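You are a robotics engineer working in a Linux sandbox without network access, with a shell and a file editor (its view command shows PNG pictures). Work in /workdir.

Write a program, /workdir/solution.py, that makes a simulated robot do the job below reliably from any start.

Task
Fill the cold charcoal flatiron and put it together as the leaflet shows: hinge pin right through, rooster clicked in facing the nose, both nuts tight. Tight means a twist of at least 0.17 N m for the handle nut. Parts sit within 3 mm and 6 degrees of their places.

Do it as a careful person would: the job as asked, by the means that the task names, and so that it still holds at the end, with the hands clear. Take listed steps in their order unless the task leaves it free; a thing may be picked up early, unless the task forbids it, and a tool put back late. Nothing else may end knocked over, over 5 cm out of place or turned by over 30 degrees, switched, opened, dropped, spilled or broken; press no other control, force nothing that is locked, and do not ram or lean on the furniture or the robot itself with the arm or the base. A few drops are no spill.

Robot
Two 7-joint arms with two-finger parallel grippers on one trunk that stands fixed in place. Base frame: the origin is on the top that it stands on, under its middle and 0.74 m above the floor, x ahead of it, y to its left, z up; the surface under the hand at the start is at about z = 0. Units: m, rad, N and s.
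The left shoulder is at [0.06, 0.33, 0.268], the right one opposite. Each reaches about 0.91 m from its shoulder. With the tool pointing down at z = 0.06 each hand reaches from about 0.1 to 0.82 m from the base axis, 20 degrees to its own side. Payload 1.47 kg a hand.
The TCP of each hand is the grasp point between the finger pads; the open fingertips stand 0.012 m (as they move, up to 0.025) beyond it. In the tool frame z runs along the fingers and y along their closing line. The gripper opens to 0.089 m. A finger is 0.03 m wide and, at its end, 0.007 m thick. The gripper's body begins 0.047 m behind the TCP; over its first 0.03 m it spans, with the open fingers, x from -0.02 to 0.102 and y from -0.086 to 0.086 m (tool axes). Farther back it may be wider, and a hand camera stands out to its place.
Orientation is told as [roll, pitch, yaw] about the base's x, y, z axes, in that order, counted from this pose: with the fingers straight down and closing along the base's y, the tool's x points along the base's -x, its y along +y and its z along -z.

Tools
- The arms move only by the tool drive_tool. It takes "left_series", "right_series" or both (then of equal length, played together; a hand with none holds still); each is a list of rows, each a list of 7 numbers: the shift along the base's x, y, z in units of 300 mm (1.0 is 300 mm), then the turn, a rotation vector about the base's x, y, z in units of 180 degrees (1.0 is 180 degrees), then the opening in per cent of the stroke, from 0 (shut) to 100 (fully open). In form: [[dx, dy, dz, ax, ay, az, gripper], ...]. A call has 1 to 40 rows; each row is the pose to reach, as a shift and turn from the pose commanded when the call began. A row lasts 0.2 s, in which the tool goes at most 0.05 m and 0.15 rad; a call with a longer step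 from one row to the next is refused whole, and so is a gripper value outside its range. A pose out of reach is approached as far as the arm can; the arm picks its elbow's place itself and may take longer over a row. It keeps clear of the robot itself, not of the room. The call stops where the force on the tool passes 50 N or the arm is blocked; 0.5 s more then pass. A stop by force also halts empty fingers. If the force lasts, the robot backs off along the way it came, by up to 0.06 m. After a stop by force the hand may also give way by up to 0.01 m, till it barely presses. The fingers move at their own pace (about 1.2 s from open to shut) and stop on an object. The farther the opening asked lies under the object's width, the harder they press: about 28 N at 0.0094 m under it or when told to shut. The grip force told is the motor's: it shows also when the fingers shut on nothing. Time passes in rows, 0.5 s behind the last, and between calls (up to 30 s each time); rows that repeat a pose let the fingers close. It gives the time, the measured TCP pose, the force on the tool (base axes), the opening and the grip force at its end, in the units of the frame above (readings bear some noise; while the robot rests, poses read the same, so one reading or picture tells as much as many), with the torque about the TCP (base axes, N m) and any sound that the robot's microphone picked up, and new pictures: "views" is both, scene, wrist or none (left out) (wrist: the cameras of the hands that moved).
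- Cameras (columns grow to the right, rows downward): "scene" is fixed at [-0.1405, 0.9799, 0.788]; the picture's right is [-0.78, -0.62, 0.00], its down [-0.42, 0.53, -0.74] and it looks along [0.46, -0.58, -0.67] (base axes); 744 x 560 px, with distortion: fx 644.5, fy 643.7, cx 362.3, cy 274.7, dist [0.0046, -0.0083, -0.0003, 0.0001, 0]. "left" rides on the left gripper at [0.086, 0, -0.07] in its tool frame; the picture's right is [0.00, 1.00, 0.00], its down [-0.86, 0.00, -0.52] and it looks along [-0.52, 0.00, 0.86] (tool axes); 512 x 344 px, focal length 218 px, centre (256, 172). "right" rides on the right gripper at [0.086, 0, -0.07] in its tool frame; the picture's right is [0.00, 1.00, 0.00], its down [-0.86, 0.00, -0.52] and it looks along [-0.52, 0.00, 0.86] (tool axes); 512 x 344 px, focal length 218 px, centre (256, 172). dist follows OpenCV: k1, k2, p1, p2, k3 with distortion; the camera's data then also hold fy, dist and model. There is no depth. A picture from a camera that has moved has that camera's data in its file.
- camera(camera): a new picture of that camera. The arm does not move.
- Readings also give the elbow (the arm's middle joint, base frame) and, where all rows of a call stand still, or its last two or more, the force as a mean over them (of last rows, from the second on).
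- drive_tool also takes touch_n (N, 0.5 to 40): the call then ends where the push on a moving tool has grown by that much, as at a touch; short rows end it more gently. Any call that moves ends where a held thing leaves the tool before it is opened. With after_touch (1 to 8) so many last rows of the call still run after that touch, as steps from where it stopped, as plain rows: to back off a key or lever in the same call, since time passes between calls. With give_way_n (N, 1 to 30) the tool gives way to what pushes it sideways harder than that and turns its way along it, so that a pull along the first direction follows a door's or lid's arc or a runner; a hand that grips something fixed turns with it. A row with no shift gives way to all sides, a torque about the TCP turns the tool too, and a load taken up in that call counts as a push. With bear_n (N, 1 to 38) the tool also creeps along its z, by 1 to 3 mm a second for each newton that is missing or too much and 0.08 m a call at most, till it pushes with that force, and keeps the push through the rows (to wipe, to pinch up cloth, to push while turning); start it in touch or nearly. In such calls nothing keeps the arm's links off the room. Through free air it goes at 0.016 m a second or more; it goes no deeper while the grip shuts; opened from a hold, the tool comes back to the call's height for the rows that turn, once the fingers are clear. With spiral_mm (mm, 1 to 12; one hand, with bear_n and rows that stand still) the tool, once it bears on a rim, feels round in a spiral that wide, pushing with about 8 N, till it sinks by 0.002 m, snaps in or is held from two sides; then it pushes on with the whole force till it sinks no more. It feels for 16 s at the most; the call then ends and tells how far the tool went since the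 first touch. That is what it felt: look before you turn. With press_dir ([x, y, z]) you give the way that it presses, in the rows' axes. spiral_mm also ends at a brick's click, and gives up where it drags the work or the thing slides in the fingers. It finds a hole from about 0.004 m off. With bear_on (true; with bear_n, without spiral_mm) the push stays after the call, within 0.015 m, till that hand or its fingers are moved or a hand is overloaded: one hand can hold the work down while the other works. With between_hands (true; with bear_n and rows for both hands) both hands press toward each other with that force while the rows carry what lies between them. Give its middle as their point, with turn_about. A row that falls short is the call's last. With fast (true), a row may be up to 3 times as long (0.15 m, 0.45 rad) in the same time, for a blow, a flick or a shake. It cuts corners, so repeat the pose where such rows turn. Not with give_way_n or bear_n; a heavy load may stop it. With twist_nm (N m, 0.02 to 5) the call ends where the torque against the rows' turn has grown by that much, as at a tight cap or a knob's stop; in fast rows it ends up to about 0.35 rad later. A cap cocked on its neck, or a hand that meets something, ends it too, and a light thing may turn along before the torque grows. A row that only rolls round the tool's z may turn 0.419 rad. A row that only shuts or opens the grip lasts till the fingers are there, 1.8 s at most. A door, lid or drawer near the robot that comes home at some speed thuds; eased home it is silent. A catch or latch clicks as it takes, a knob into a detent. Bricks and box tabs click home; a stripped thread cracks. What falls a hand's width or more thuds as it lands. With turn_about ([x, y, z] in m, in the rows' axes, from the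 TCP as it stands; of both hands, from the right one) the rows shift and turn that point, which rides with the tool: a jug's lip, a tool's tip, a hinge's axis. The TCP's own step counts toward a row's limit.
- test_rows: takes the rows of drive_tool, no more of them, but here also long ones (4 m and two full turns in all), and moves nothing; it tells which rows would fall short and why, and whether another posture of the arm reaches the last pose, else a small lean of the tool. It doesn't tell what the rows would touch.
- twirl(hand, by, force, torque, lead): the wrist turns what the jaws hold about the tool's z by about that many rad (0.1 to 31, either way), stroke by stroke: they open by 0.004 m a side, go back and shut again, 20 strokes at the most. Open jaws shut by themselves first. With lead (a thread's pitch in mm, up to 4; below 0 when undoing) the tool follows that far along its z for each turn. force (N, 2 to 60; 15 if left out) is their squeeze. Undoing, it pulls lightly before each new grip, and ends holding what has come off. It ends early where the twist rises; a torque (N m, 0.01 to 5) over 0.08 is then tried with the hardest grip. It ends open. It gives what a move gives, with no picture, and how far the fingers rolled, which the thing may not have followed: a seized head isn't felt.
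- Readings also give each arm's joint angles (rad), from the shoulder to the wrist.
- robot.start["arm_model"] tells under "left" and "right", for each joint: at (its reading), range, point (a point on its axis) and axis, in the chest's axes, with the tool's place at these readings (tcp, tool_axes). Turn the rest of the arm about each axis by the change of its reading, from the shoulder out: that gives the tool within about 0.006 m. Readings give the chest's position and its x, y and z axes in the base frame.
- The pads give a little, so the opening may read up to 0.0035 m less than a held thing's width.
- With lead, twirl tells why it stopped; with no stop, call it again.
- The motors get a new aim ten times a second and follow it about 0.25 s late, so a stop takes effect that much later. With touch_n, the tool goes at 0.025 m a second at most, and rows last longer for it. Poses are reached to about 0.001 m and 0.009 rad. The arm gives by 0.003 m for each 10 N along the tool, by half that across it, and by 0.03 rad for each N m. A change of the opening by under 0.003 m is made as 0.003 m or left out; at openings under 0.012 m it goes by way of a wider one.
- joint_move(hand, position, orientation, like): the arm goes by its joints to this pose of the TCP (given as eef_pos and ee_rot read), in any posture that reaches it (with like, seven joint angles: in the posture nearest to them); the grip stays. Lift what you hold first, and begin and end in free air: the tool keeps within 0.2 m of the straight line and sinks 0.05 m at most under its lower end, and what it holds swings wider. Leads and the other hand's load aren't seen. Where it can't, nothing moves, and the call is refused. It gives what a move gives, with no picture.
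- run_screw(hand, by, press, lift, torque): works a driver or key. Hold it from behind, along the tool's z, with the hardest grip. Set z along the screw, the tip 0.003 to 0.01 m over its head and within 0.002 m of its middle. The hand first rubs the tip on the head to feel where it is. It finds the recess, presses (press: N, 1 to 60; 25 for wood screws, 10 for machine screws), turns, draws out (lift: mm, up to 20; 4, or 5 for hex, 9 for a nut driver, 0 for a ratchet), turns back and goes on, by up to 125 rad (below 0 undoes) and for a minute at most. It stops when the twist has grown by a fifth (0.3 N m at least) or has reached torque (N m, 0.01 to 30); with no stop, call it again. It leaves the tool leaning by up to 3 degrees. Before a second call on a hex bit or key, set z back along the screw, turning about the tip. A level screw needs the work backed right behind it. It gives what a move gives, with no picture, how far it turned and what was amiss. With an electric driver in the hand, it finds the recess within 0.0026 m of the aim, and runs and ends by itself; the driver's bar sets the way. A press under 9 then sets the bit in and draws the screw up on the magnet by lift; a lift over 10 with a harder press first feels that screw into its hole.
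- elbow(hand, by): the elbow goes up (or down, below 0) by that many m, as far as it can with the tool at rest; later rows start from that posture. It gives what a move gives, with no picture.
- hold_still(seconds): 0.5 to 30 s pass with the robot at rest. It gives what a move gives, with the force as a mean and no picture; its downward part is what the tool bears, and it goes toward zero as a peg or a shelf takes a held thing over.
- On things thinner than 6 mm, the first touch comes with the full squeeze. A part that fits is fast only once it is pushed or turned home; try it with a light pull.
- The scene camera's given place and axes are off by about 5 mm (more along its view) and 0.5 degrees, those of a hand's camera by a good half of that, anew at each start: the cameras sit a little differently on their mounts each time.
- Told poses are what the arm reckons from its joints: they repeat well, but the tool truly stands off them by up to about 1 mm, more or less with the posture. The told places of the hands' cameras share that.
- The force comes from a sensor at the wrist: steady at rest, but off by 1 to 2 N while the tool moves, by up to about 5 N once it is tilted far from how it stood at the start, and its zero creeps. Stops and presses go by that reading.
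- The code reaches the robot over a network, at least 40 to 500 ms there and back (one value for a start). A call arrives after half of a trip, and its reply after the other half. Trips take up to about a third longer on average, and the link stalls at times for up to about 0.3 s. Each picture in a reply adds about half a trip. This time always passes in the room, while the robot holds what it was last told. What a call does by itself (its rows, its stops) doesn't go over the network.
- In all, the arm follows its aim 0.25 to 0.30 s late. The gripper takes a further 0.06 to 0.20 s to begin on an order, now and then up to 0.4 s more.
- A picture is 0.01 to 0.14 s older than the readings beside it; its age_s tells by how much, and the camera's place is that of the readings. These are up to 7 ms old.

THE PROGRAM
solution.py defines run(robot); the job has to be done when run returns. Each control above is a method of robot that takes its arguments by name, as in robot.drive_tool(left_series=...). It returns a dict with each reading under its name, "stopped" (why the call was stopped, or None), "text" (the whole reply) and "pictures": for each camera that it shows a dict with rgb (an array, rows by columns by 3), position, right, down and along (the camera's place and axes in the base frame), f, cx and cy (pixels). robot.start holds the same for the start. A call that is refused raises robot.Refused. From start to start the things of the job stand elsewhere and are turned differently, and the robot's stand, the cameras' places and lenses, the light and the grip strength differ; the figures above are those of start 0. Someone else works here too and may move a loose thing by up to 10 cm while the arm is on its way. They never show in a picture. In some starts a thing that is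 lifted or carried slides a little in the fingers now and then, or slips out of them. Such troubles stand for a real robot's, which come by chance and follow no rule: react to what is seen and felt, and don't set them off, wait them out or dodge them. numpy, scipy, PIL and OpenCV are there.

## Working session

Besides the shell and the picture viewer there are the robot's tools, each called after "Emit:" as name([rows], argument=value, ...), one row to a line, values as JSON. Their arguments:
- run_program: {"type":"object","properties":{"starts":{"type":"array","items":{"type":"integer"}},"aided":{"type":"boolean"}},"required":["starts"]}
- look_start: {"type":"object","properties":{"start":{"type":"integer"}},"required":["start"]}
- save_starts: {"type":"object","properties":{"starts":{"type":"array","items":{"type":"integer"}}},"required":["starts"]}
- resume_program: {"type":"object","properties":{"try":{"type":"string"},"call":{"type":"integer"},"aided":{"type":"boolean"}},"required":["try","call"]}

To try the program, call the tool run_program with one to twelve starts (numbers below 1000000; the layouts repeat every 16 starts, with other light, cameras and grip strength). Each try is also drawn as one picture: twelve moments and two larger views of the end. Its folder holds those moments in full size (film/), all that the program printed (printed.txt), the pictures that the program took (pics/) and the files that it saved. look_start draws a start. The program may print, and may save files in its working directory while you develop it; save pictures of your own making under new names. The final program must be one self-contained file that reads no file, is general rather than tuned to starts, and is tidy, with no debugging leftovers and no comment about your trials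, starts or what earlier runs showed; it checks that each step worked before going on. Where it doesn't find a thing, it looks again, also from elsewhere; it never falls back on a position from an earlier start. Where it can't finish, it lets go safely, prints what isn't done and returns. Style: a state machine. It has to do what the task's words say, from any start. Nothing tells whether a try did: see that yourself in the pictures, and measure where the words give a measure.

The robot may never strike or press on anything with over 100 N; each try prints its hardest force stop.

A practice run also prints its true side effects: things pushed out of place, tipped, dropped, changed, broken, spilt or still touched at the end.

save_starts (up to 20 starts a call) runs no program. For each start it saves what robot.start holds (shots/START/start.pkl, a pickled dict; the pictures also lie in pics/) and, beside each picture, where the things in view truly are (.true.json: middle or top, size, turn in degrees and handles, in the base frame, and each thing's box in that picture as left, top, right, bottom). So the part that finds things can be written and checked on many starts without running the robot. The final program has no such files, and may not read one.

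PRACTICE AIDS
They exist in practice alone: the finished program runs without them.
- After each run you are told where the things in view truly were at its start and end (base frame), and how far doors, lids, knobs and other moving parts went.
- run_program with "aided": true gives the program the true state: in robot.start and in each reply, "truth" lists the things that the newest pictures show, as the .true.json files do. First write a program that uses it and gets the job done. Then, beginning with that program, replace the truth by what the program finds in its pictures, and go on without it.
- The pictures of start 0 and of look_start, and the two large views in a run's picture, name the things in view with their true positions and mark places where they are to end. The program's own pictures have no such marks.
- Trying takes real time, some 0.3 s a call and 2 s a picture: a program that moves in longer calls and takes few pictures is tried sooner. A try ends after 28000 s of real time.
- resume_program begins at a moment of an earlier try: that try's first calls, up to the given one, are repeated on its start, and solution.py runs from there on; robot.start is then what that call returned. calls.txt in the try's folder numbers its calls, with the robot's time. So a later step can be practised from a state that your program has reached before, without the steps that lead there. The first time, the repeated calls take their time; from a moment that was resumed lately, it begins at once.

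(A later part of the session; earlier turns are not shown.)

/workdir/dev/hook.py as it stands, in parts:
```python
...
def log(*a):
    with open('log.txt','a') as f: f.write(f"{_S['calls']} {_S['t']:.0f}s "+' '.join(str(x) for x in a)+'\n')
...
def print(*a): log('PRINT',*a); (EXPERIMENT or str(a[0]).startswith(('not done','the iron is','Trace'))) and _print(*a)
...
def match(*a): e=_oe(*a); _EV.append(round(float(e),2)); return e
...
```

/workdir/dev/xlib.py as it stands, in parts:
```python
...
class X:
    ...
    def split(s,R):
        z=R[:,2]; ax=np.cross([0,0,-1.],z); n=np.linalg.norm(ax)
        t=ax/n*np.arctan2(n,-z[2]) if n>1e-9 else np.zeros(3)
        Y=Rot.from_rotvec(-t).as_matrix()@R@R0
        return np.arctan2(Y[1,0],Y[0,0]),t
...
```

```bash
cd /workdir && python - <<'E'
import glob,re
for f in sorted(glob.glob('runs/0[23][0-9]_*/log.txt')):
    st=''
    if f<'runs/028': continue
    for l in open(f):
        m=re.match(r'\d+ \d+s (PICK|INSERT) (.*) cpu',l)
        if m: st=m.group(2)
        m=re.match(r'(\d+) \d+s +v(\d+) load \[(.*?)\] \[(.*?)\]\[(.*?)\] w (\S+) (.*)',l)
        if m:
            a=[float(x) for x in m.group(4).split()]; b=[float(x) for x in m.group(5).split()]
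            if (max(map(abs,a))>1.5 or max(map(abs,b))>1.8) and not('17' in f and int(m.group(1))>690): print(f[5:-8],m.group(1),'v'+m.group(2),st,m.group(3),a,b,re.sub(' +',' ',m.group(7)[5:]))
E
```

```text
028_start10 92 v24 grate 0.6, 0.6 [1.0, 0.4, 0.2] [0.1, -1.9, -0.1] d=[-1.3 0.3 -0.6] yaw 79/79 tilt 9/7
028_start10 169 v37 front briquette 0.47, 0.6 [-1.4, 0.2, 2.6] [0.3, -0.4, 0.2] d=[-0.4 -2.6 -2.8] yaw -116/153 tilt 0/0
028_start10 197 v41 front briquette 0.58, 0.69 [-2.7, 0.0, 2.7] [0.1, 0.0, -0.0] d=[ 3.1 -1.5 -3.3] yaw -114/156 tilt 0/0
028_start10 227 v45 front briquette 0.52, 0.65 [1.2, -0.0, -1.6] [-0.1, -9.7, 0.0] d=[ 0.4 -0.6 0.9] yaw 43/-47 tilt 10/0
028_start10 255 v49 front briquette 0.26, 0.32 [-4.8, 0.1, 3.1] [-0.1, -0.8, -0.1] d=[-4.6 1.8 -3.2] yaw -25/64 tilt 1/0
028_start10 311 v57 front briquette 0.5, 0.59 [1.5, 0.0, -1.5] [0.3, -9.8, -0.1] d=[0.6 0.4 1.2] yaw 88/-2 tilt 10/0
028_start10 370 v65 front briquette 0.22, 0.44 [-0.0, -0.0, -0.7] [-0.2, -9.7, 0.1] d=[ 0.1 0.2 -0.2] yaw 66/-24 tilt 9/1
028_start10 399 v69 front briquette 0.53, 0.65 [-3.9, -0.0, 3.2] [-0.1, -1.3, 0.0] d=[ 3.6 -0.2 -3.7] yaw -92/-2 tilt 2/0
028_start10 429 v73 front briquette 0.58, 0.67 [-3.3, -0.0, 2.7] [-0.1, 1.8, 0.0] d=[ 3.2 1.2 -3.2] yaw -71/-161 tilt 1/0
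028_start10 458 v77 front briquette 0.44, 0.59 [-2.7, 0.2, 2.8] [-0.3, -0.5, 0.3] d=[-1.3 2.5 -3. ] yaw 111/-159 tilt 1/0
028_start10 487 v81 front briquette 0.44, 0.62 [-3.0, 0.1, 3.1] [-0.0, -0.7, 0.1] d=[ 2.3 -2. -3.6] yaw -48/-138 tilt 1/0
028_start10 515 v85 front briquette 0.5, 0.59 [-2.9, 0.0, 1.8] [-0.2, 0.5, 0.1] d=[-0.6 2.7 -1.8] yaw 110/20 tilt 1/0
028_start10 543 v89 front briquette 0.41, 0.57 [-2.3, 0.2, 3.2] [0.1, -1.2, 0.0] d=[ 1.4 -2.1 -3.9] yaw -68/22 tilt 1/0
028_start10 573 v93 front briquette 0.62, 0.69 [-2.0, -0.1, 2.0] [-0.1, 0.8, -0.1] d=[ 2.5 -0.6 -2.1] yaw 178/88 tilt 1/0
028_start10 658 v105 front briquette 0.62, 0.72 [-3.8, 0.0, 2.8] [0.0, 1.7, -0.0] d=[ 0.6 3.4 -3.1] yaw -3/87 tilt 1/1
028_start10 688 v109 front briquette 0.53, 0.64 [-3.3, 0.0, 2.7] [0.1, -2.1, -0.0] d=[-0.7 3.2 -2.9] yaw 20/109 tilt 3/0
028_start10 742 v117 front briquette 0.45, 0.58 [-1.9, 0.2, 2.7] [0.4, -0.2, 0.2] d=[ 0.4 -2.1 -2.4] yaw -93/-3 tilt 0/0
028_start10 771 v121 front briquette 0.36, 0.71 [0.4, 0.0, -0.4] [0.1, -9.8, -0.0] d=[-0.2 0.1 0.8] yaw 110/-160 tilt 9/0
028_start10 801 v125 front briquette 0.49, 0.58 [-2.6, 0.0, 2.0] [0.2, -2.1, -0.1] d=[-0.7 2.8 -1.9] yaw 22/112 tilt 2/0
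028_start10 830 v129 front briquette 0.43, 0.54 [-2.1, 0.2, 2.5] [0.1, 0.3, 0.1] d=[-0.4 -2.8 -3. ] yaw -92/178 tilt 1/0
028_start10 858 v133 front briquette 0.46, 0.57 [-4.3, 0.2, 2.6] [0.2, -0.6, 0.0] d=[ 1.3 -3.1 -2.7] yaw -71/-161 tilt 1/0
028_start10 886 v137 front briquette 0.56, 0.66 [-2.8, 0.0, 2.5] [0.2, -0.5, -0.0] d=[-1. 2.7 -2.5] yaw 21/-69 tilt 1/0
028_start10 916 v141 front briquette 0.41, 0.48 [-3.3, 0.1, 2.7] [-0.0, -0.1, -0.0] d=[-3.9 0.4 -3.3] yaw -3/-93 tilt 0/0
028_start10 972 v149 front briquette 0.47, 0.64 [1.4, -0.0, -1.5] [-0.4, -9.6, 0.2] d=[-0. 1.1 1.5] yaw -158/112 tilt 10/0
028_start10 1000 v153 front briquette 0.48, 0.64 [-2.1, 0.1, 3.0] [-0.2, -0.6, -0.0] d=[-2.8 -0.2 -3.5] yaw 177/87 tilt 1/0
028_start10 1029 v157 front briquette 0.32, 0.45 [1.0, 0.0, -0.7] [0.3, -9.8, -0.1] d=[0.7 0.3 0.1] yaw 154/-116 tilt 10/0
028_start10 1057 v161 front briquette 0.38, 0.62 [-0.3, -0.0, -0.1] [-0.0, -10.1, 0.0] d=[-0.6 -0.5 -0.6] yaw 157/67 tilt 9/0
028_start10 1085 v165 front briquette 0.47, 0.58 [-1.8, 0.1, 2.8] [0.1, -1.4, 0.1] d=[ 2.9 -0.4 -3.3] yaw -3/-93 tilt 1/1
028_start10 1171 v177 front briquette 0.47, 0.55 [-1.9, 0.1, 1.8] [0.1, 0.7, -0.0] d=[ 2.3 0.8 -2. ] yaw -3/-93 tilt 1/0
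028_start10 1201 v181 front briquette 0.55, 0.62 [-2.9, 0.1, 2.3] [0.1, 0.1, -0.0] d=[-1.7 -3.1 -2.7] yaw 64/-26 tilt 0/0
028_start10 1229 v185 front briquette 0.48, 0.59 [-2.9, 0.0, 2.0] [-0.2, 0.9, -0.0] d=[-1.1 2.3 -2.2] yaw 112/23 tilt 1/0
028_start10 1287 v193 front briquette 0.49, 0.65 [-4.1, 0.1, 3.4] [-0.3, -1.2, 0.0] d=[-2.5 0.9 -3.8] yaw 154/-116 tilt 1/0
028_start10 1346 v201 front briquette 0.46, 0.55 [-2.2, 0.3, 2.9] [0.4, -0.8, 0.3] d=[ 0.1 -2.1 -3.6] yaw -94/-4 tilt 1/0
028_start10 1376 v205 front briquette 0.41, 0.58 [-2.0, 0.3, 3.0] [0.5, -0.6, -0.0] d=[ 1.6 -2.3 -3.8] yaw -71/19 tilt 1/1
028_start10 1404 v209 front briquette 0.45, 0.49 [-1.8, -0.1, 0.0] [-0.0, 0.8, 0.0] d=[ 1.4 -0.3 -1.1] yaw -24/66 tilt 1/0
028_start10 1432 v213 front briquette 0.47, 0.56 [-1.9, 0.2, 1.6] [0.2, 0.8, -0.0] d=[ 1. 1.8 -1.5] yaw 42/132 tilt 1/0
028_start10 1460 v217 front briquette 0.35, 0.44 [1.3, -0.0, -1.3] [-0.0, -9.7, -0.0] d=[0.6 1.3 0.7] yaw 154/-116 tilt 10/0
028_start10 1488 v221 front briquette 0.36, 0.46 [-1.6, 0.1, 2.6] [-0.1, 0.4, -0.0] d=[-2.1 -0.9 -2.6] yaw -158/112 tilt 0/0
028_start10 1516 v225 front briquette 0.44, 0.55 [-4.1, 0.1, 2.6] [-0.0, -0.2, 0.1] d=[ 2.5 -2.1 -3.4] yaw -49/-139 tilt 0/0
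028_start10 1573 v233 front briquette 0.45, 0.62 [-2.4, 0.2, 2.9] [0.3, -1.3, 0.0] d=[ 1.3 -2. -3.6] yaw -68/-158 tilt 1/0
028_start10 1629 v241 front briquette 0.41, 0.49 [-3.0, 0.2, 2.8] [0.1, 0.2, -0.0] d=[-3.9 1.1 -3.4] yaw -25/65 tilt 0/0
028_start10 1658 v245 front briquette 0.48, 0.66 [-3.1, 0.1, 3.2] [-0.1, -1.6, 0.0] d=[-2.8 1.4 -3.8] yaw 157/-113 tilt 2/0
028_start10 1714 v253 front briquette 0.45, 0.64 [-3.0, 0.2, 3.7] [-0.2, -1.4, -0.0] d=[-3.2 1.3 -4.1] yaw 155/65 tilt 2/0
028_start10 1743 v257 front briquette 0.42, 0.5 [-1.8, 0.2, 2.4] [0.1, 0.1, 0.0] d=[-2.5 -1.4 -3.5] yaw -158/-68 tilt 0/0
028_start10 1800 v265 front briquette 0.41, 0.51 [-2.2, 0.2, 2.8] [0.2, -0.9, 0.0] d=[ 1.5 -3.1 -3.4] yaw -70/20 tilt 1/0
028_start10 1857 v273 front briquette 0.38, 0.45 [-2.4, 0.1, 2.4] [-0.0, 0.3, -0.0] d=[-2.6 -2.4 -3. ] yaw 41/-49 tilt 0/0
028_start10 1885 v277 front briquette 0.48, 0.58 [-1.1, 0.1, 1.9] [-0.1, 0.1, -0.1] d=[ 1.6 0.8 -2.1] yaw 20/110 tilt 1/0
028_start10 1913 v281 front briquette 0.58, 0.61 [-2.2, 0.3, 0.4] [0.0, 1.2, -0.2] d=[-0.4 1.2 -0.7] yaw -67/-156 tilt 1/1
028_start10 1942 v285 front briquette 0.37, 0.68 [0.2, -0.0, -0.5] [-0.1, -9.5, 0.0] d=[0.2 0.6 0.6] yaw -138/-48 tilt 9/0
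028_start10 1970 v289 front briquette 0.42, 0.6 [-2.7, 0.2, 3.0] [0.2, -0.7, -0.0] d=[ 0.8 -2.5 -3.4] yaw -70/20 tilt 1/0
028_start10 2001 v293 front briquette 0.45, 0.56 [-3.0, 0.1, 2.9] [0.1, 0.1, -0.0] d=[-1.1 -3.8 -3. ] yaw 68/-22 tilt 0/0
028_start10 2030 v297 front briquette 0.6, 0.74 [-3.5, -0.0, 2.9] [-0.0, 0.1, -0.0] d=[ 4. 0. -3.6] yaw -93/-3 tilt 0/0
028_start10 2058 v301 front briquette 0.53, 0.6 [-2.9, -0.0, 2.5] [-0.1, -0.1, 0.1] d=[-3.8 -1.4 -3.4] yaw 20/110 tilt 0/0
028_start10 2086 v305 front briquette 0.58, 0.65 [-2.8, -0.0, 2.0] [0.0, -0.0, 0.1] d=[ 2.9 -1.1 -2.9] yaw 157/67 tilt 0/0
028_start10 2116 v309 front briquette 0.32, 0.45 [0.5, 0.0, -0.6] [0.1, -9.6, -0.0] d=[ 0.4 0.2 -0.1] yaw 132/-139 tilt 9/0
028_start10 2144 v313 front briquette 0.47, 0.56 [-2.9, 0.2, 2.7] [0.2, -0.0, -0.0] d=[ 1.2 -3.2 -2.9] yaw 110/-160 tilt 0/0
028_start10 2172 v317 front briquette 0.45, 0.63 [-3.1, 0.2, 3.0] [0.2, -0.2, 0.0] d=[-0.8 2. -3.7] yaw 113/-157 tilt 1/0
028_start10 2200 v321 front briquette 0.49, 0.66 [-2.1, 0.1, 2.9] [-0.1, -1.1, -0.1] d=[-2.3 0.6 -3.7] yaw 177/87 tilt 1/0
028_start10 2286 v333 front briquette 0.28, 0.37 [-4.6, 0.0, 3.2] [-0.6, -0.7, 0.3] d=[-4.4 -4.3 -3.6] yaw 130/42 tilt 2/0
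028_start10 2314 v337 front briquette 0.45, 0.59 [-2.9, -0.0, 3.6] [-0.4, -1.5, 0.1] d=[-0.9 3. -3.7] yaw 110/20 tilt 2/0
028_start10 2371 v345 front briquette 0.47, 0.66 [-2.9, 0.1, 3.4] [-0.0, -2.1, -0.0] d=[-1.7 2.5 -3.3] yaw 132/43 tilt 2/0
028_start10 2400 v349 front briquette 0.48, 0.55 [-3.0, -0.0, 3.0] [0.1, 0.2, 0.0] d=[-2.5 -0.5 -4.3] yaw 110/-160 tilt 61/0
028_start10 2428 v353 front briquette 0.47, 0.64 [-3.7, 0.2, 3.1] [-0.1, -2.3, 0.1] d=[-2.6 1. -4.5] yaw 157/-113 tilt 2/0
028_start10 2456 v357 front briquette 0.51, 0.59 [-3.6, 0.0, 2.0] [-0.2, 0.5, 0.0] d=[-2.3 1.8 -2.9] yaw -48/-138 tilt 1/0
028_start10 2484 v361 front briquette 0.48, 0.55 [-3.3, 0.1, 1.6] [-0.2, -2.1, -0.2] d=[-3.6 1.5 -3.7] yaw -25/65 tilt 1/0
028_start10 2512 v365 front briquette 0.26, 0.43 [0.3, 0.0, -0.2] [0.1, -9.7, -0.0] d=[-0. 0.1 -0.1] yaw 157/-112 tilt 9/0
028_start10 2540 v369 front briquette 0.49, 0.64 [-1.6, 0.2, 3.1] [0.2, -0.6, 0.2] d=[ 1.4 -1.8 -3.4] yaw -47/-137 tilt 1/0
028_start10 2570 v373 front briquette 0.55, 0.7 [-4.2, 0.0, 3.1] [0.0, 1.3, -0.0] d=[ 3.9 -1.3 -3.1] yaw -116/154 tilt 1/0
028_start10 2599 v377 front briquette 0.55, 0.65 [-3.1, 0.1, 2.9] [0.2, -0.3, 0.1] d=[ 2. -3.4 -3.8] yaw 113/-157 tilt 0/0
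028_start10 2683 v389 front briquette 0.58, 0.65 [-1.9, 0.1, 2.2] [-0.1, 0.3, -0.1] d=[ 3.1 -0.9 -2.5] yaw 158/68 tilt 0/0
028_start10 2726 v395 front briquette 0.43, 0.6 [-2.1, -0.0, 3.4] [-0.4, -1.8, 0.0] d=[-1.3 3. -3.9] yaw 110/20 tilt 1/0
028_start10 2812 v407 front briquette 0.27, 0.29 [-1.6, -0.0, 0.0] [0.1, -0.3, -0.1] d=[-2.1 -3.2 -2.2] yaw 155/-115 tilt 2/0
028_start10 2840 v411 front briquette 0.36, 0.44 [-4.0, -0.0, 2.8] [-0.2, -0.4, 0.0] d=[-4.4 1.6 -3.7] yaw -22/-112 tilt 1/1
028_start10 2953 v427 front briquette 0.41, 0.47 [-3.1, 0.1, 2.2] [-0.1, 0.3, -0.1] d=[-3.3 -2.7 -2.2] yaw 43/-46 tilt 1/0
028_start10 2981 v431 front briquette 0.46, 0.62 [-2.8, 0.1, 3.3] [-0.5, -1.2, 0.1] d=[-1.2 2.6 -3.6] yaw 109/-161 tilt 1/0
028_start10 3009 v435 front briquette 0.36, 0.7 [0.6, -0.0, -0.4] [-0.2, -9.7, 0.1] d=[ 0.9 -0.1 0.6] yaw 67/157 tilt 9/0
028_start10 3038 v439 front briquette 0.5, 0.66 [-2.1, -0.0, 3.2] [0.3, 3.5, -0.1] d=[-1.5 1.3 -4.1] yaw 44/-46 tilt 3/0
028_start10 3066 v443 front briquette 0.52, 0.61 [-3.0, 0.2, 2.7] [0.0, 0.4, -0.1] d=[-1.3 -3.6 -2.7] yaw 64/-25 tilt 0/0
028_start10 3096 v447 front briquette 0.59, 0.65 [-3.7, 0.0, 1.7] [-0.1, 0.5, -0.0] d=[-0.6 2. -2.1] yaw -68/22 tilt 1/0
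028_start10 3124 v451 front briquette 0.47, 0.64 [-2.5, -0.0, 3.1] [0.2, -1.7, -0.0] d=[ 2.2 -1.7 -3.7] yaw -45/45 tilt 2/0
028_start10 3152 v455 front briquette 0.47, 0.55 [-1.9, 0.1, 1.6] [0.1, 0.8, -0.1] d=[ 2.3 -1.2 -2. ] yaw -26/65 tilt 1/0
028_start10 3182 v459 front briquette 0.47, 0.66 [-4.2, 0.1, 3.8] [-0.2, -1.4, -0.0] d=[-2.9 1.1 -4. ] yaw 157/67 tilt 2/0
028_start10 3239 v467 front briquette 0.55, 0.61 [-2.2, 0.2, 1.8] [0.0, -0.5, 0.1] d=[-0.6 -2.7 -2.1] yaw -116/-26 tilt 0/0
028_start10 3267 v471 front briquette 0.48, 0.63 [-2.1, 0.2, 3.0] [-0.3, -1.0, 0.0] d=[-2.6 1. -3.8] yaw 157/67 tilt 1/0
028_start10 3297 v475 front briquette 0.43, 0.5 [-2.4, -0.0, 2.0] [-0.1, 0.5, 0.0] d=[-2.1 -2.5 -2.5] yaw 44/134 tilt 0/0
028_start10 3325 v479 front briquette 0.25, 0.51 [0.5, 0.0, -0.7] [0.0, -9.7, 0.0] d=[ 0.9 -0.2 0.3] yaw 64/-26 tilt 10/0
028_start10 3381 v487 front briquette 0.42, 0.62 [-3.3, 0.1, 3.7] [-0.1, -1.9, 0.1] d=[-2. 2.4 -4.6] yaw 134/44 tilt 2/0
028_start10 3437 v495 front briquette 0.44, 0.53 [-3.6, 0.2, 2.7] [0.1, -0.5, 0.0] d=[-3.3 -1.4 -3.2] yaw 21/-69 tilt 1/0
028_start10 3465 v499 front briquette 0.35, 0.57 [-4.0, 0.1, 2.6] [0.7, -6.7, -0.2] d=[ 3. -3. -3.8] yaw -135/134 tilt 61/0
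028_start10 3521 v507 front briquette 0.48, 0.62 [-1.8, 0.1, 2.8] [0.3, -0.2, 0.1] d=[-0.8 -2.2 -3.1] yaw -114/-23 tilt 1/0
028_start10 3549 v511 front briquette 0.31, 0.4 [-5.6, -0.0, 4.7] [-0.0, 1.2, 0.0] d=[-4.9 -4.6 -4.7] yaw 134/44 tilt 58/0
028_start10 3577 v515 front briquette 0.62, 0.64 [-2.7, 0.1, 0.4] [0.0, 1.3, -0.1] d=[ 1.2 0.8 -0.7] yaw -160/110 tilt 1/0
028_start10 3633 v523 front briquette 0.57, 0.65 [-3.5, 0.1, 2.3] [-0.1, -0.1, 0.1] d=[-3.2 2.3 -3.2] yaw -46/44 tilt 1/0
028_start10 3689 v531 front briquette 0.35, 0.44 [-2.4, 0.1, 2.8] [-0.1, -0.7, -0.1] d=[-2.5 -1.7 -3.4] yaw -158/-68 tilt 1/0
028_start10 3718 v535 front briquette 0.49, 0.62 [-3.3, 0.1, 2.3] [0.1, 0.2, 0.1] d=[ 1.6 -1.3 -2.1] yaw -46/44 tilt 0/0
028_start10 3774 v543 front briquette 0.46, 0.56 [-1.5, -0.0, 2.2] [-0.2, 0.6, -0.0] d=[ 1.4 0.7 -2.5] yaw 22/112 tilt 1/0
028_start10 3804 v547 front briquette 0.53, 0.61 [-3.1, 0.1, 2.7] [-0.0, -0.1, -0.1] d=[-3.9 0.1 -3. ] yaw 0/90 tilt 0/0
028_start10 3832 v551 front briquette 0.49, 0.62 [-1.8, 0.2, 2.7] [0.2, -0.0, 0.2] d=[-0.4 -2. -3.1] yaw -116/-26 tilt 1/0
028_start10 3862 v555 front briquette 0.45, 0.6 [-3.0, 0.1, 3.3] [-0.3, -1.5, 0.1] d=[-1.2 2.8 -3.3] yaw 113/-157 tilt 2/0
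028_start10 3891 v559 front briquette 0.5, 0.61 [-1.4, 0.1, 2.0] [-0.2, 0.4, 0.1] d=[ 0.2 2.7 -2.2] yaw 89/179 tilt 1/0
028_start10 3919 v563 front briquette 0.46, 0.57 [-1.6, 0.1, 2.3] [0.4, -1.2, -0.1] d=[ 2.7 0.9 -2.8] yaw 20/110 tilt 1/0
028_start10 3947 v567 front briquette 0.38, 0.53 [-2.5, 0.1, 2.6] [0.1, 0.1, 0.1] d=[ 1.2 -3. -3.4] yaw -67/23 tilt 0/0
028_start10 3975 v571 front briquette 0.46, 0.57 [-1.8, 0.1, 2.3] [0.3, -0.3, 0.0] d=[-2.2 -1.5 -3.1] yaw -135/-45 tilt 1/1
028_start10 4031 v579 front briquette 0.47, 0.63 [-3.6, 0.0, 1.7] [0.5, -5.5, -0.2] d=[-1.8 3.5 -3.1] yaw 23/-67 tilt 61/0
028_start10 4059 v583 front briquette 0.48, 0.55 [-2.3, 0.3, 2.0] [-0.1, 0.8, -0.2] d=[-2.4 -2. -2.4] yaw 45/-45 tilt 1/0
028_start10 4087 v587 front briquette 0.42, 0.63 [-3.6, 0.1, 3.3] [-0.1, -1.3, -0.0] d=[-4. 1.9 -3.8] yaw 154/-116 tilt 1/0
028_start10 4115 v591 front briquette 0.56, 0.63 [-2.7, 0.1, 2.6] [0.2, -0.0, -0.0] d=[ 1.7 -2.9 -2.9] yaw 112/22 tilt 0/0
028_start10 4144 v595 front briquette 0.56, 0.61 [-1.8, 0.1, 0.0] [0.0, 1.0, -0.0] d=[-0.2 1.3 -0.9] yaw 90/-180 tilt 1/0
028_start10 4174 v599 front briquette 0.63, 0.84 [0.3, -0.0, 0.3] [0.0, 6.3, -0.0] d=[ 0.1 1.3 -2.9] yaw -26/-116 tilt 4/0
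028_start10 4205 v603 front briquette 0.58, 0.65 [-2.5, 0.1, 2.3] [0.1, 0.4, 0.0] d=[ 3.2 -1.3 -2.8] yaw 157/-113 tilt 0/0
028_start10 4234 v607 front briquette 0.46, 0.61 [-2.9, -0.0, 2.6] [-0.2, 0.3, 0.0] d=[ 2. 0. -3.2] yaw -0/90 tilt 0/0
028_start10 4262 v611 front briquette 0.48, 0.57 [-1.4, 0.1, 1.6] [-0.0, 1.2, -0.1] d=[ 1.8 0.9 -2. ] yaw 19/-71 tilt 1/0
028_start10 4290 v615 front briquette 0.45, 0.59 [-4.4, 0.1, 3.4] [-0.1, -1.5, -0.1] d=[-3.8 1.6 -3.8] yaw 157/67 tilt 1/0
028_start10 4318 v619 front briquette 0.57, 0.63 [-2.8, -0.1, 1.4] [-0.1, 1.1, -0.1] d=[ 2. -0.1 -2.3] yaw -1/89 tilt 1/0
028_start10 4346 v623 front briquette 0.46, 0.53 [-3.2, 0.4, 2.4] [0.4, -0.9, 0.2] d=[ 1.2 -2.4 -3.1] yaw -71/19 tilt 1/1
028_start10 4376 v627 front briquette 0.49, 0.61 [-1.7, 0.1, 2.9] [0.4, -0.4, 0.1] d=[-0.6 -2.6 -3.2] yaw -113/157 tilt 1/0
028_start10 4433 v635 front briquette 0.5, 0.57 [-2.5, 0.1, 1.7] [-0.0, 0.9, -0.1] d=[-0.6 1.8 -2.1] yaw 109/-161 tilt 1/0
028_start10 4463 v639 front briquette 0.3, 0.41 [-1.7, 0.2, 2.6] [-0.3, 0.5, 0.1] d=[-2.3 -0.7 -2.8] yaw -159/-69 tilt 0/0
028_start10 4491 v643 front briquette 0.42, 0.56 [-2.1, 0.1, 2.5] [-0.0, 0.3, -0.0] d=[-2.3 -1.9 -3. ] yaw -135/135 tilt 1/0
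028_start10 4519 v647 front briquette 0.48, 0.57 [-2.9, 0.1, 2.1] [-0.0, 0.4, 0.1] d=[ 2.8 -1.3 -2.6] yaw -25/65 tilt 1/0
028_start10 4547 v651 front briquette 0.48, 0.77 [-1.9, -0.0, 2.3] [0.5, 6.4, -0.2] d=[-0.6 2. -3.2] yaw 22/-68 tilt 2/0
028_start10 4577 v655 front briquette 0.44, 0.59 [-2.4, 0.1, 3.0] [0.0, -0.6, -0.1] d=[-3.9 0.2 -3.4] yaw 179/-91 tilt 1/0
028_start10 4636 v663 front briquette 0.48, 0.55 [-3.4, 0.0, 1.7] [-0.0, -1.4, 0.1] d=[ 1.1 -3.4 -2.7] yaw 110/-160 tilt 1/0
< truncated lines 124-242 >
...5 front briquette 0.45, 0.62 [-3.2, 0.2, 3.4] [0.3, -1.9, 0.1] d=[ 3.2 -1.3 -3.7] yaw -25/-115 tilt 2/0
028_start10 8747 v1243 front briquette 0.48, 0.55 [-2.8, 0.1, 2.3] [0.1, 0.3, 0.1] d=[-2.8 -2.7 -2.9] yaw 44/134 tilt 1/0
028_start10 8775 v1247 front briquette 0.45, 0.6 [-1.3, 0.1, 2.2] [-0.4, -10.4, -0.0] d=[-0. 0.2 -2.3] yaw 111/21 tilt 11/0
028_start10 8844 v1257 front briquette 0.44, 0.51 [-2.5, 0.0, 2.8] [-0.3, -1.6, -0.0] d=[ 1.5 2. -2.8] yaw 66/-24 tilt 2/0
028_start2 157 v37 front briquette 0.41, 0.48 [0.6, -0.0, -0.5] [0.1, -4.1, -0.0] d=[ 0.7 -0.6 -0.1] yaw 44/-46 tilt 4/0
028_start2 161 v38 front briquette 0.55, 0.7 [-1.5, -0.0, 0.9] [0.1, 5.3, -0.0] d=[-0.4 0.4 -0.8] yaw 0/-90 tilt 5/4
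028_start2 229 v49 middle briquette 0.34, 0.51 [0.9, -0.0, -0.8] [0.1, -8.3, -0.1] d=[ 0.5 -0.4 -0.2] yaw 94/-176 tilt 8/0
028_start2 233 v50 middle briquette 0.43, 0.63 [-0.9, 0.0, 0.8] [-0.0, 9.5, -0.0] d=[-0.1 0.3 -0.5] yaw -0/90 tilt 9/8
028_start2 272 v57 rear briquette 0.45, 0.65 [0.6, 0.0, -0.4] [-0.2, -7.0, 0.1] d=[ 0.5 -0.6 -0.3] yaw 24/114 tilt 8/0
028_start2 276 v58 rear briquette 0.5, 0.66 [-2.0, -0.1, 1.9] [0.1, 8.7, -0.0] d=[ 0.4 -1.5 -2.7] yaw -0/90 tilt 8/7
028_start2 321 v66 lid 0.6, 0.6 [4.3, 0.4, 0.2] [-0.3, 1.2, 3.6] d=[-0.6 1. -0.2] yaw -94/-94 tilt 1/1
030_start16 176 v40 front briquette 0.46, 0.65 [0.6, 0.0, 3.3] [-0.1, -3.8, 0.0] d=[0.1 0.4 0. ] yaw -120/-30 tilt 4/0
030_start16 181 v41 front briquette 0.57, 0.62 [0.4, -0.0, -1.0] [-0.2, 2.3, 0.1] d=[-0.1 0.1 1.7] yaw -0/90 tilt 2/4
030_start16 243 v51 middle briquette 0.47, 0.6 [-0.9, 0.2, 2.3] [0.1, 0.1, -0.1] d=[-1. -0.5 -3.1] yaw -173/-83 tilt 0/0
030_start16 287 v59 middle briquette 0.54, 0.66 [0.4, -0.1, -0.2] [0.1, -5.0, -0.1] d=[ 0.3 0.1 -0.7] yaw -10/80 tilt 5/0
030_start16 291 v60 middle briquette 0.53, 0.65 [-0.9, 0.1, 2.0] [-0.1, 4.8, 0.1] d=[ 0.7 -1. -1.4] yaw -0/90 tilt 5/4
030_start16 330 v67 rear briquette 0.52, 0.69 [-0.2, -0.0, -1.0] [0.0, -7.9, -0.0] d=[ 0.1 -0. -0.2] yaw -129/-39 tilt 3/0
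030_start16 335 v68 rear briquette 0.63, 0.68 [4.8, -0.0, -2.0] [0.1, 1.9, -0.1] d=[ 0.9 -4.3 6. ] yaw 0/90 tilt 2/3
030_start16 338 v69 rear briquette 0.6, 0.67 [-5.1, -0.0, 6.1] [0.1, 1.0, -0.1] d=[-0.2 0.6 -0.2] yaw 0/90 tilt 1/2
030_start16 341 v70 rear briquette 0.64, 0.78 [-1.1, 0.2, 3.9] [-0.2, -0.4, 0.0] d=[ 0.1 1.3 -1.1] yaw -0/90 tilt 0/2
030_start16 725 v133 heat shield 0.41, 0.7 [-0.2, 0.1, 5.8] [-0.1, -0.2, -0.1] d=[ 0.5 0.3 -0.4] yaw -90/90 tilt 0/0
030_start17 158 v35 front briquette 0.54, 0.62 [-2.3, -0.0, 2.1] [0.2, 2.0, -0.1] d=[ 0.6 3.3 -3.1] yaw -3/87 tilt 2/0
030_start17 201 v43 middle briquette 0.51, 0.61 [-2.9, -0.0, 3.0] [-0.1, 1.5, 0.1] d=[-0.1 3.1 -2.8] yaw 12/102 tilt 1/0
030_start17 208 v45 middle briquette 0.58, 0.62 [1.7, 0.0, -1.7] [-0.2, 0.5, 0.1] d=[ 0.3 1. -1.3] yaw -0/90 tilt 0/2
030_start17 462 v83 rear briquette 0.51, 0.66 [0.1, 0.0, -0.7] [-0.1, -6.0, 0.0] d=[-0.1 -0.5 -0.3] yaw 112/22 tilt 6/0
030_start17 466 v84 rear briquette 0.39, 0.5 [-0.9, 0.0, 1.0] [-0.1, 8.3, 0.0] d=[-0.5 1. -1.6] yaw -0/-90 tilt 8/6
030_start17 469 v85 rear briquette 0.58, 0.66 [2.1, 0.0, -1.2] [-0.0, 4.0, -0.0] d=[-0.5 -0.4 0.3] yaw -0/-90 tilt 4/2
030_start17 472 v86 rear briquette 0.53, 0.66 [0.7, 0.0, -4.3] [-0.1, -11.8, 0.0] d=[ 0. -2. 3.8] yaw -0/-90 tilt 12/6
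030_start17 475 v87 rear briquette 0.55, 0.69 [-2.4, -0.0, 5.1] [0.0, 7.6, -0.0] d=[-0.5 0.9 -0.8] yaw 0/-90 tilt 7/5
030_start17 571 v104 hinge pin 0.5, 0.59 [0.4, 0.2, -1.3] [-0.0, -3.8, 0.0] d=[0.9 0.2 0.8] yaw -2/-91 tilt 3/91
030_start20 138 v32 front briquette 0.52, 0.66 [-3.5, 0.0, 3.6] [-0.2, 2.2, 0.1] d=[-2.3 -3.5 -4.2] yaw 148/58 tilt 2/0
030_start20 142 v33 front briquette 0.63, 0.67 [2.0, -0.0, -1.8] [-0.0, -0.3, 0.0] d=[ 0.2 2. -2.6] yaw 0/-90 tilt 0/2
030_start20 181 v40 middle briquette 0.71, 0.76 [-1.3, 0.0, 1.4] [0.1, 2.2, -0.0] d=[ 1.8 0.6 -1.5] yaw 101/11 tilt 1/0
030_start20 227 v49 rear briquette 0.6, 0.65 [1.5, -0.0, -1.0] [0.0, -6.5, -0.0] d=[ 1.1 -0.7 0.8] yaw -115/-25 tilt 7/180
030_start21 156 v37 front briquette 0.57, 0.79 [-3.7, 0.0, 4.4] [0.1, -0.6, -0.1] d=[-1.7 -0.7 -5.3] yaw -54/-144 tilt 60/0
030_start21 160 v38 front briquette 0.42, 0.53 [6.1, -0.0, -6.2] [0.2, -6.4, -0.1] d=[ 0.1 -2.6 2.2] yaw 0/-90 tilt 6/60
030_start21 226 v49 middle briquette 0.55, 0.65 [-0.7, 0.1, 0.4] [-0.2, -5.2, 0.1] d=[-0.8 0.5 -1. ] yaw -108/-18 tilt 5/0
030_start21 231 v50 middle briquette 0.33, 0.42 [0.1, -0.0, -0.5] [-0.0, 4.0, 0.0] d=[ 0.3 -0.1 -0.8] yaw -0/90 tilt 4/5
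030_start21 273 v58 rear briquette 0.44, 0.62 [0.8, 0.0, -0.7] [-0.0, -5.5, 0.0] d=[ 0.1 0.5 -0.2] yaw -4/86 tilt 6/0
030_start21 277 v59 rear briquette 0.46, 0.65 [10.4, 0.0, -13.3] [-0.1, -0.1, 0.1] d=[ 0.3 -9.3 15. ] yaw -0/90 tilt 0/6
030_start21 407 v83 hinge pin 0.52, 0.56 [1.0, -0.1, -2.9] [-0.0, -5.9, 0.1] d=[-1.1 -1.4 2.7] yaw -4/-91 tilt 5/91
030_start22 96 v25 grate 0.74, 0.74 [-1.3, 0.2, -0.3] [-0.1, 1.9, -0.0] d=[ 0.2 -0. -0.1] yaw -90/-90 tilt 2/2
030_start22 140 v33 front briquette 0.64, 0.71 [-2.4, 0.0, 2.5] [0.2, 1.1, -0.1] d=[-1.2 -2.5 -3.5] yaw 147/57 tilt 2/0
030_start22 232 v48 middle briquette 0.42, 0.69 [1.2, -0.0, -1.1] [0.1, -8.0, -0.1] d=[ 1.7 -1.5 0.9] yaw 56/-35 tilt 7/0
030_start22 236 v49 middle briquette 0.45, 0.61 [-2.4, 0.0, 2.6] [-0.0, 9.0, -0.0] d=[ 0.4 0.7 -1. ] yaw 0/-90 tilt 9/8
030_start22 275 v56 rear briquette 0.48, 0.68 [0.9, -0.0, -0.8] [0.0, -6.7, -0.0] d=[1. 1.4 0.4] yaw 165/-105 tilt 6/0
030_start22 279 v57 rear briquette 0.5, 0.55 [5.1, -0.0, -3.3] [0.0, 9.9, -0.0] d=[ 0.5 -5.8 6.3] yaw 0/90 tilt 10/6
030_start22 285 v59 rear briquette 0.38, 0.59 [1.1, -0.0, -6.4] [0.1, -13.3, -0.0] d=[ 0.3 -8.5 10.7] yaw 0/90 tilt 13/5
030_start22 288 v60 rear briquette 0.42, 0.59 [1.0, -0.0, 3.9] [-0.0, 13.6, 0.0] d=[ 0.8 -7.6 9.6] yaw -0/90 tilt 14/9
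030_start25 171 v38 front briquette 0.56, 0.67 [-0.2, 0.0, -0.1] [-0.1, -5.5, 0.1] d=[-0.2 -0.2 -0.7] yaw -63/27 tilt 5/1
030_start25 175 v39 front briquette 0.41, 0.49 [2.2, 0.2, -2.4] [-0.4, 6.0, 0.2] d=[0.3 1.5 1.4] yaw -0/90 tilt 6/5
030_start25 178 v40 front briquette 0.51, 0.56 [-1.6, -0.2, 1.3] [-0.1, -1.3, 0.0] d=[0. 0.5 0.2] yaw -0/90 tilt 2/1
030_start25 241 v50 middle briquette 0.59, 0.69 [-2.7, -0.0, 2.7] [0.0, 1.1, -0.0] d=[ 1.6 -1.4 -5.5] yaw -2/-91 tilt 60/12
030_start25 247 v51 middle briquette 0.42, 0.54 [2.7, -0.1, -2.5] [0.2, 1.7, -0.1] d=[ 0.5 0.6 -1. ] yaw 0/-89 tilt 2/60
030_start25 289 v59 rear briquette 0.43, 0.65 [-5.4, -0.0, 4.2] [0.1, 1.3, -0.0] d=[-5. -1. -2.8] yaw 93/-178 tilt 1/60
030_start25 317 v63 rear briquette 0.4, 0.67 [0.6, -0.0, -0.8] [0.2, -7.3, -0.1] d=[0.8 0.5 0.4] yaw -43/-133 tilt 7/59
030_start25 321 v64 rear briquette 0.52, 0.61 [-1.7, -0.0, 1.7] [-0.0, 7.4, 0.0] d=[ 0.2 -1.1 -1.7] yaw -0/-91 tilt 7/67
030_start25 324 v65 rear briquette 0.48, 0.55 [-1.6, -0.0, 0.9] [0.2, -7.8, -0.1] d=[ 1. -2.9 -3.3] yaw 0/-90 tilt 7/60
030_start25 327 v66 rear briquette 0.4, 0.59 [1.4, -0.0, -0.7] [-0.1, 8.1, 0.1] d=[ 0.5 -1.3 -2.2] yaw 0/-90 tilt 8/67
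030_start25 713 v108 rooster 0.35, 0.39 [-2.5, -0.0, 1.8] [0.0, -0.7, -0.0] d=[-1.8 3.1 -5. ] yaw 120/121 tilt 1/16
030_start25 801 v110 rooster 0.41, 0.45 [-8.3, -0.0, -2.0] [0.0, -22.7, 0.0] d=[ 4.7 7. -3.6] yaw 60/61 tilt 23/17
030_start25 804 v111 rooster 0.43, 0.5 [2.5, 0.0, -5.3] [-0.0, -2.8, 0.0] d=[ 3.9 4.3 -0.2] yaw 60/60 tilt 3/39
030_start29 139 v32 front briquette 0.58, 0.66 [0.5, -0.1, -0.5] [-0.2, -4.5, 0.1] d=[-0.1 -0.4 -0.3] yaw -110/160 tilt 4/0
030_start29 143 v33 front briquette 0.56, 0.61 [3.0, -0.0, -2.8] [-0.1, 7.5, 0.0] d=[0. 2.9 3.7] yaw -0/-90 tilt 8/4
030_start29 146 v34 front briquette 0.53, 0.68 [-3.8, 0.1, 3.2] [-0.1, -2.9, 0.1] d=[-0.4 -1.1 0.2] yaw 0/-90 tilt 3/3
030_start29 208 v44 middle briquette 0.51, 0.64 [1.3, -0.0, -1.0] [0.0, -5.3, -0.0] d=[0. 0.5 1.5] yaw -124/-34 tilt 55/60
030_start31 259 v55 middle briquette 0.6, 0.7 [-2.4, -0.0, 2.4] [0.0, -0.3, 0.0] d=[ 1.2 1.9 -4.2] yaw 166/-104 tilt 65/13
030_start31 303 v63 rear briquette 0.48, 0.65 [1.2, 0.0, -1.0] [-0.3, -7.4, 0.1] d=[ 2.1 -0.3 0.9] yaw -101/-11 tilt 7/0
030_start31 307 v64 rear briquette 0.6, 0.71 [-2.4, 0.0, 2.3] [-0.1, 7.9, 0.0] d=[ 0.8 -1.1 -2.1] yaw -0/90 tilt 8/8
030_start31 458 v90 hinge pin 0.52, 0.57 [1.6, 0.0, -3.3] [-0.0, -5.8, -0.0] d=[ 1.1 -1.7 2. ] yaw -3/-90 tilt 5/90
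032_start16 157 v37 front briquette 0.61, 0.73 [-2.6, -0.1, 3.2] [0.1, 1.8, -0.1] d=[-0.1 -2.6 -3.8] yaw -13/77 tilt 1/0
032_start16 161 v38 front briquette 0.6, 0.7 [2.1, -0.0, -2.4] [-0.1, 0.3, 0.0] d=[-0.3 -1. -1. ] yaw 0/90 tilt 0/1
032_start16 201 v45 front briquette 0.55, 0.66 [0.6, -0.0, -1.3] [0.1, -5.1, -0.1] d=[0.8 0.1 0.1] yaw -120/-30 tilt 5/0
032_start16 206 v46 front briquette 0.44, 0.62 [-0.7, -0.0, 0.6] [-0.1, 6.2, 0.0] d=[-0.1 -0.5 0.5] yaw -0/90 tilt 6/5
032_start16 322 v52 front briquette 0.49, 0.59 [-1.5, 0.3, 2.0] [0.1, -0.2, -0.0] d=[-1.4 -0.8 -2.4] yaw -173/-83 tilt 0/0
032_start16 369 v59 front briquette 0.57, 0.68 [-1.1, 0.2, 2.0] [-0.0, -0.0, 0.1] d=[-0.9 -0.8 -2.2] yaw -120/-30 tilt 1/0
032_start16 398 v63 front briquette 0.54, 0.67 [-1.4, 0.1, 2.3] [-0.1, -0.2, -0.0] d=[-1.8 0.4 -3. ] yaw -174/96 tilt 1/0
032_start16 462 v73 front briquette 0.49, 0.68 [0.9, -0.0, -0.8] [0.2, -7.5, -0.1] d=[0.4 0.3 0.3] yaw 142/-128 tilt 7/0
032_start16 466 v74 front briquette 0.52, 0.72 [-1.3, -0.0, 1.3] [0.1, 7.7, -0.1] d=[ 0.6 1.1 -0.8] yaw 0/90 tilt 8/7
032_start16 653 v94 front briquette 0.57, 0.66 [-1.9, 0.1, 2.4] [-0.1, -1.6, -0.1] d=[-0.1 2.8 -2.9] yaw 93/3 tilt 2/180
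032_start17 155 v36 front briquette 0.48, 0.68 [0.4, -0.0, -0.7] [0.2, -7.5, -0.1] d=[ 0.3 -0.1 0.3] yaw 90/0 tilt 7/0
032_start17 159 v37 front briquette 0.42, 0.56 [2.4, -0.0, -1.9] [0.2, 0.1, -0.1] d=[-0.5 -2.6 2.2] yaw 0/-90 tilt 0/7
032_start17 162 v38 front briquette 0.47, 0.71 [-2.2, -0.0, 2.1] [-0.1, 10.5, 0.1] d=[ 0.3 -0.3 -0.3] yaw -0/-90 tilt 10/7
032_start17 202 v45 middle briquette 0.56, 0.63 [2.6, 0.0, -3.0] [-0.1, -7.6, 0.1] d=[-0.2 -2.8 1.5] yaw -3/87 tilt 8/0
032_start17 206 v46 middle briquette 0.52, 0.69 [-2.6, 0.0, 2.8] [-0.1, 10.2, 0.0] d=[-0.1 0.3 -1.3] yaw -0/90 tilt 10/8
032_start17 245 v53 rear briquette 0.41, 0.57 [0.8, -0.0, -0.9] [0.2, -6.2, -0.2] d=[0.1 0.2 1. ] yaw -168/101 tilt 6/0
032_start17 250 v54 rear briquette 0.47, 0.59 [-1.8, 0.0, 1.8] [0.0, 8.0, -0.0] d=[ 0.4 1.3 -1.2] yaw 0/-90 tilt 8/6
032_start17 253 v55 rear briquette 0.57, 0.64 [2.8, 0.0, -2.4] [-0.1, 3.4, 0.1] d=[-0.5 -1.7 0.7] yaw -0/-90 tilt 3/2
032_start17 256 v56 rear briquette 0.55, 0.6 [1.3, -0.0, -0.6] [0.0, 3.4, 0.0] d=[-0. -3.4 1.3] yaw -0/-90 tilt 3/5
032_start17 259 v57 rear briquette 0.5, 0.63 [-3.5, -0.0, 2.4] [-0.1, -6.1, 0.1] d=[-0.6 0.7 -0.2] yaw -0/-91 tilt 6/9
032_start17 633 v122 front nut 0.48, 0.54 [0.5, -0.0, 0.2] [-0.0, 3.3, 0.0] d=[ 0.2 -0.4 -0.7] yaw -90/130 tilt 3/0
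032_start20 154 v36 front briquette 0.56, 0.68 [2.2, -0.0, -1.6] [0.1, -8.0, -0.0] d=[1.1 1.2 1.4] yaw 148/58 tilt 7/0
032_start20 158 v37 front briquette 0.56, 0.68 [-1.9, 0.0, 1.8] [-0.1, 8.4, 0.0] d=[-0.8 0.2 -0.3] yaw 0/-90 tilt 8/8
032_start20 220 v47 middle briquette 0.56, 0.67 [-0.2, 0.1, 0.1] [-0.2, -5.4, 0.1] d=[-0.5 0.2 -0.7] yaw -79/11 tilt 5/0
032_start20 224 v48 middle briquette 0.54, 0.61 [3.9, 0.0, -3.7] [-0.1, 7.4, 0.0] d=[-0.3 3.4 4.2] yaw -0/90 tilt 7/4
032_start20 227 v49 middle briquette 0.58, 0.7 [-4.8, -0.1, 4.3] [-0.0, -2.1, 0.0] d=[-0.3 -0.8 -0.9] yaw 0/90 tilt 2/2
032_start20 289 v59 rear briquette 0.54, 0.67 [0.7, -0.0, -1.0] [0.0, -6.4, 0.0] d=[ 0.6 -0.3 0.8] yaw -115/-25 tilt 7/180
032_start20 294 v60 rear briquette 0.59, 0.65 [-3.9, -0.0, 5.6] [-0.2, 0.7, 0.1] d=[-0.5 -2.9 -3.2] yaw 0/90 tilt 1/174
032_start20 297 v61 rear briquette 0.52, 0.62 [1.8, -0.0, -0.9] [0.1, 6.4, -0.1] d=[-0.1 -1.1 -1.8] yaw 0/90 tilt 7/174
032_start20 300 v62 rear briquette 0.6, 0.65 [-2.1, 0.0, 1.2] [-0.1, -4.6, 0.0] d=[-0.1 -3.1 -3.3] yaw 0/90 tilt 4/179
032_start20 303 v63 rear briquette 0.5, 0.6 [1.7, -0.0, -0.9] [0.1, 4.5, -0.1] d=[-0.4 -1.8 -1.8] yaw 0/90 tilt 4/176
032_start20 539 v90 hinge pin 0.56, 0.61 [1.3, -0.1, -3.6] [-0.0, -5.7, 0.1] d=[-1.6 -2.1 3.6] yaw -3/-90 tilt 5/90
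032_start20 655 v96 hinge pin 0.56, 0.62 [0.1, 0.1, -1.1] [-0.0, -4.0, 0.0] d=[-0.1 -0.1 1.2] yaw -2/-91 tilt 3/91
032_start22 107 v28 grate 0.56, 0.6 [1.3, 0.4, -0.1] [0.1, -2.0, -0.2] d=[-1.9 1.8 -0.4] yaw 42/42 tilt 2/0
032_start22 152 v36 front briquette 0.56, 0.66 [0.8, -0.0, -0.4] [0.1, -5.2, -0.1] d=[ 1.1 0.7 -0.2] yaw -33/57 tilt 6/0
032_start22 156 v37 front briquette 0.47, 0.6 [-1.1, -0.1, 0.7] [-0.2, 5.7, 0.1] d=[ 0.3 -0. -0.7] yaw 0/90 tilt 6/6
032_start22 219 v47 middle briquette 0.54, 0.61 [2.2, -0.0, -2.3] [0.2, -7.7, -0.1] d=[-2.3 1.1 2.4] yaw -124/-34 tilt 8/1
032_start22 224 v48 middle briquette 0.52, 0.63 [-2.5, -0.0, 4.9] [-0.0, 9.8, 0.0] d=[0.6 0.6 0. ] yaw 0/90 tilt 10/10
032_start22 266 v56 rear briquette 0.46, 0.69 [1.2, -0.0, -1.2] [0.1, -6.9, -0.1] d=[0.5 0.7 0.4] yaw 165/-105 tilt 7/0
032_start22 274 v58 rear briquette 0.56, 0.67 [-2.3, 0.0, 2.0] [0.0, 6.4, -0.0] d=[ 0.7 1.7 -0.9] yaw -0/90 tilt 6/7
032_start22 280 v60 rear briquette 0.52, 0.6 [1.2, -0.0, -0.6] [-0.1, 4.0, 0.1] d=[ 0.3 0.2 -1. ] yaw 0/90 tilt 4/1
032_start22 343 v69 lid 0.13, 0.26 [0.7, -0.1, 11.7] [-0.0, -1.5, 2.0] d=[-1.5 1.8 11.8] yaw -104/-103 tilt 2/3
032_start22 381 v75 lid 0.37, 0.61 [0.4, 0.4, 8.9] [-0.3, -0.1, 0.2] d=[ 0.3 1.4 -0.1] yaw -91/-91 tilt 0/1
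032_start22 434 v86 hinge pin 0.45, 0.51 [1.6, -0.1, -3.9] [-0.0, -6.0, 0.1] d=[ 1. -0.4 2.6] yaw -1/-90 tilt 30/91
032_start22 438 v87 hinge pin 0.44, 0.49 [-1.2, 0.4, 2.9] [-0.0, 4.2, -0.2] d=[ 2. 1. -0.3] yaw 3/-90 tilt 4/85
032_start29 200 v43 front briquette 0.58, 0.66 [0.6, -0.0, -0.6] [0.0, -4.6, -0.0] d=[ 0.2 -0.1 0.5] yaw -110/160 tilt 5/0
032_start29 205 v44 front briquette 0.53, 0.65 [-0.6, 0.0, 0.6] [-0.1, 5.7, 0.1] d=[-0.2 0.1 -0.7] yaw -0/-90 tilt 6/5
032_start29 267 v54 middle briquette 0.55, 0.65 [2.0, 0.1, -1.8] [-0.0, -4.2, 0.0] d=[0.4 0.2 0.8] yaw -41/46 tilt 26/20
032_start29 272 v55 middle briquette 0.49, 0.69 [-2.0, -0.1, 1.9] [-0.1, 7.5, 0.0] d=[-0.5 -1.1 -0.7] yaw -0/90 tilt 7/7
032_start29 599 v113 handle 0.53, 0.59 [-1.3, -0.0, 1.8] [-0.1, -2.6, -0.1] d=[-0.9 0.6 -3.4] yaw 159/159 tilt 2/0
032_start31 252 v52 middle briquette 0.49, 0.65 [1.5, -0.0, -2.0] [0.1, -8.4, -0.0] d=[ 1.6 -0.6 1.7] yaw 79/-11 tilt 8/0
032_start31 256 v53 middle briquette 0.5, 0.7 [-2.2, -0.0, 2.3] [0.0, 8.6, -0.0] d=[ 0.7 -0.1 -0.4] yaw 0/-90 tilt 9/8
032_start31 295 v60 rear briquette 0.68, 0.74 [-2.6, -0.1, 2.1] [0.2, 1.2, -0.1] d=[ 0.6 2.1 -2.3] yaw 167/-103 tilt 1/0
032_start31 475 v91 rooster 0.57, 0.62 [-1.6, -0.3, 1.9] [0.1, -2.2, -0.0] d=[-0.2 0.1 -1.9] yaw 41/41 tilt 96/98
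032_start31 630 v115 handle 0.47, 0.54 [-2.5, -0.0, 2.8] [0.0, -2.4, -0.1] d=[-2.1 1. -3.3] yaw 163/-17 tilt 2/0
032_start31 787 v135 handle 0.53, 0.63 [-1.8, -0.4, -2.2] [-0.1, -3.9, 0.1] d=[ 0.2 -2. -2.3] yaw -90/-90 tilt 4/3
```

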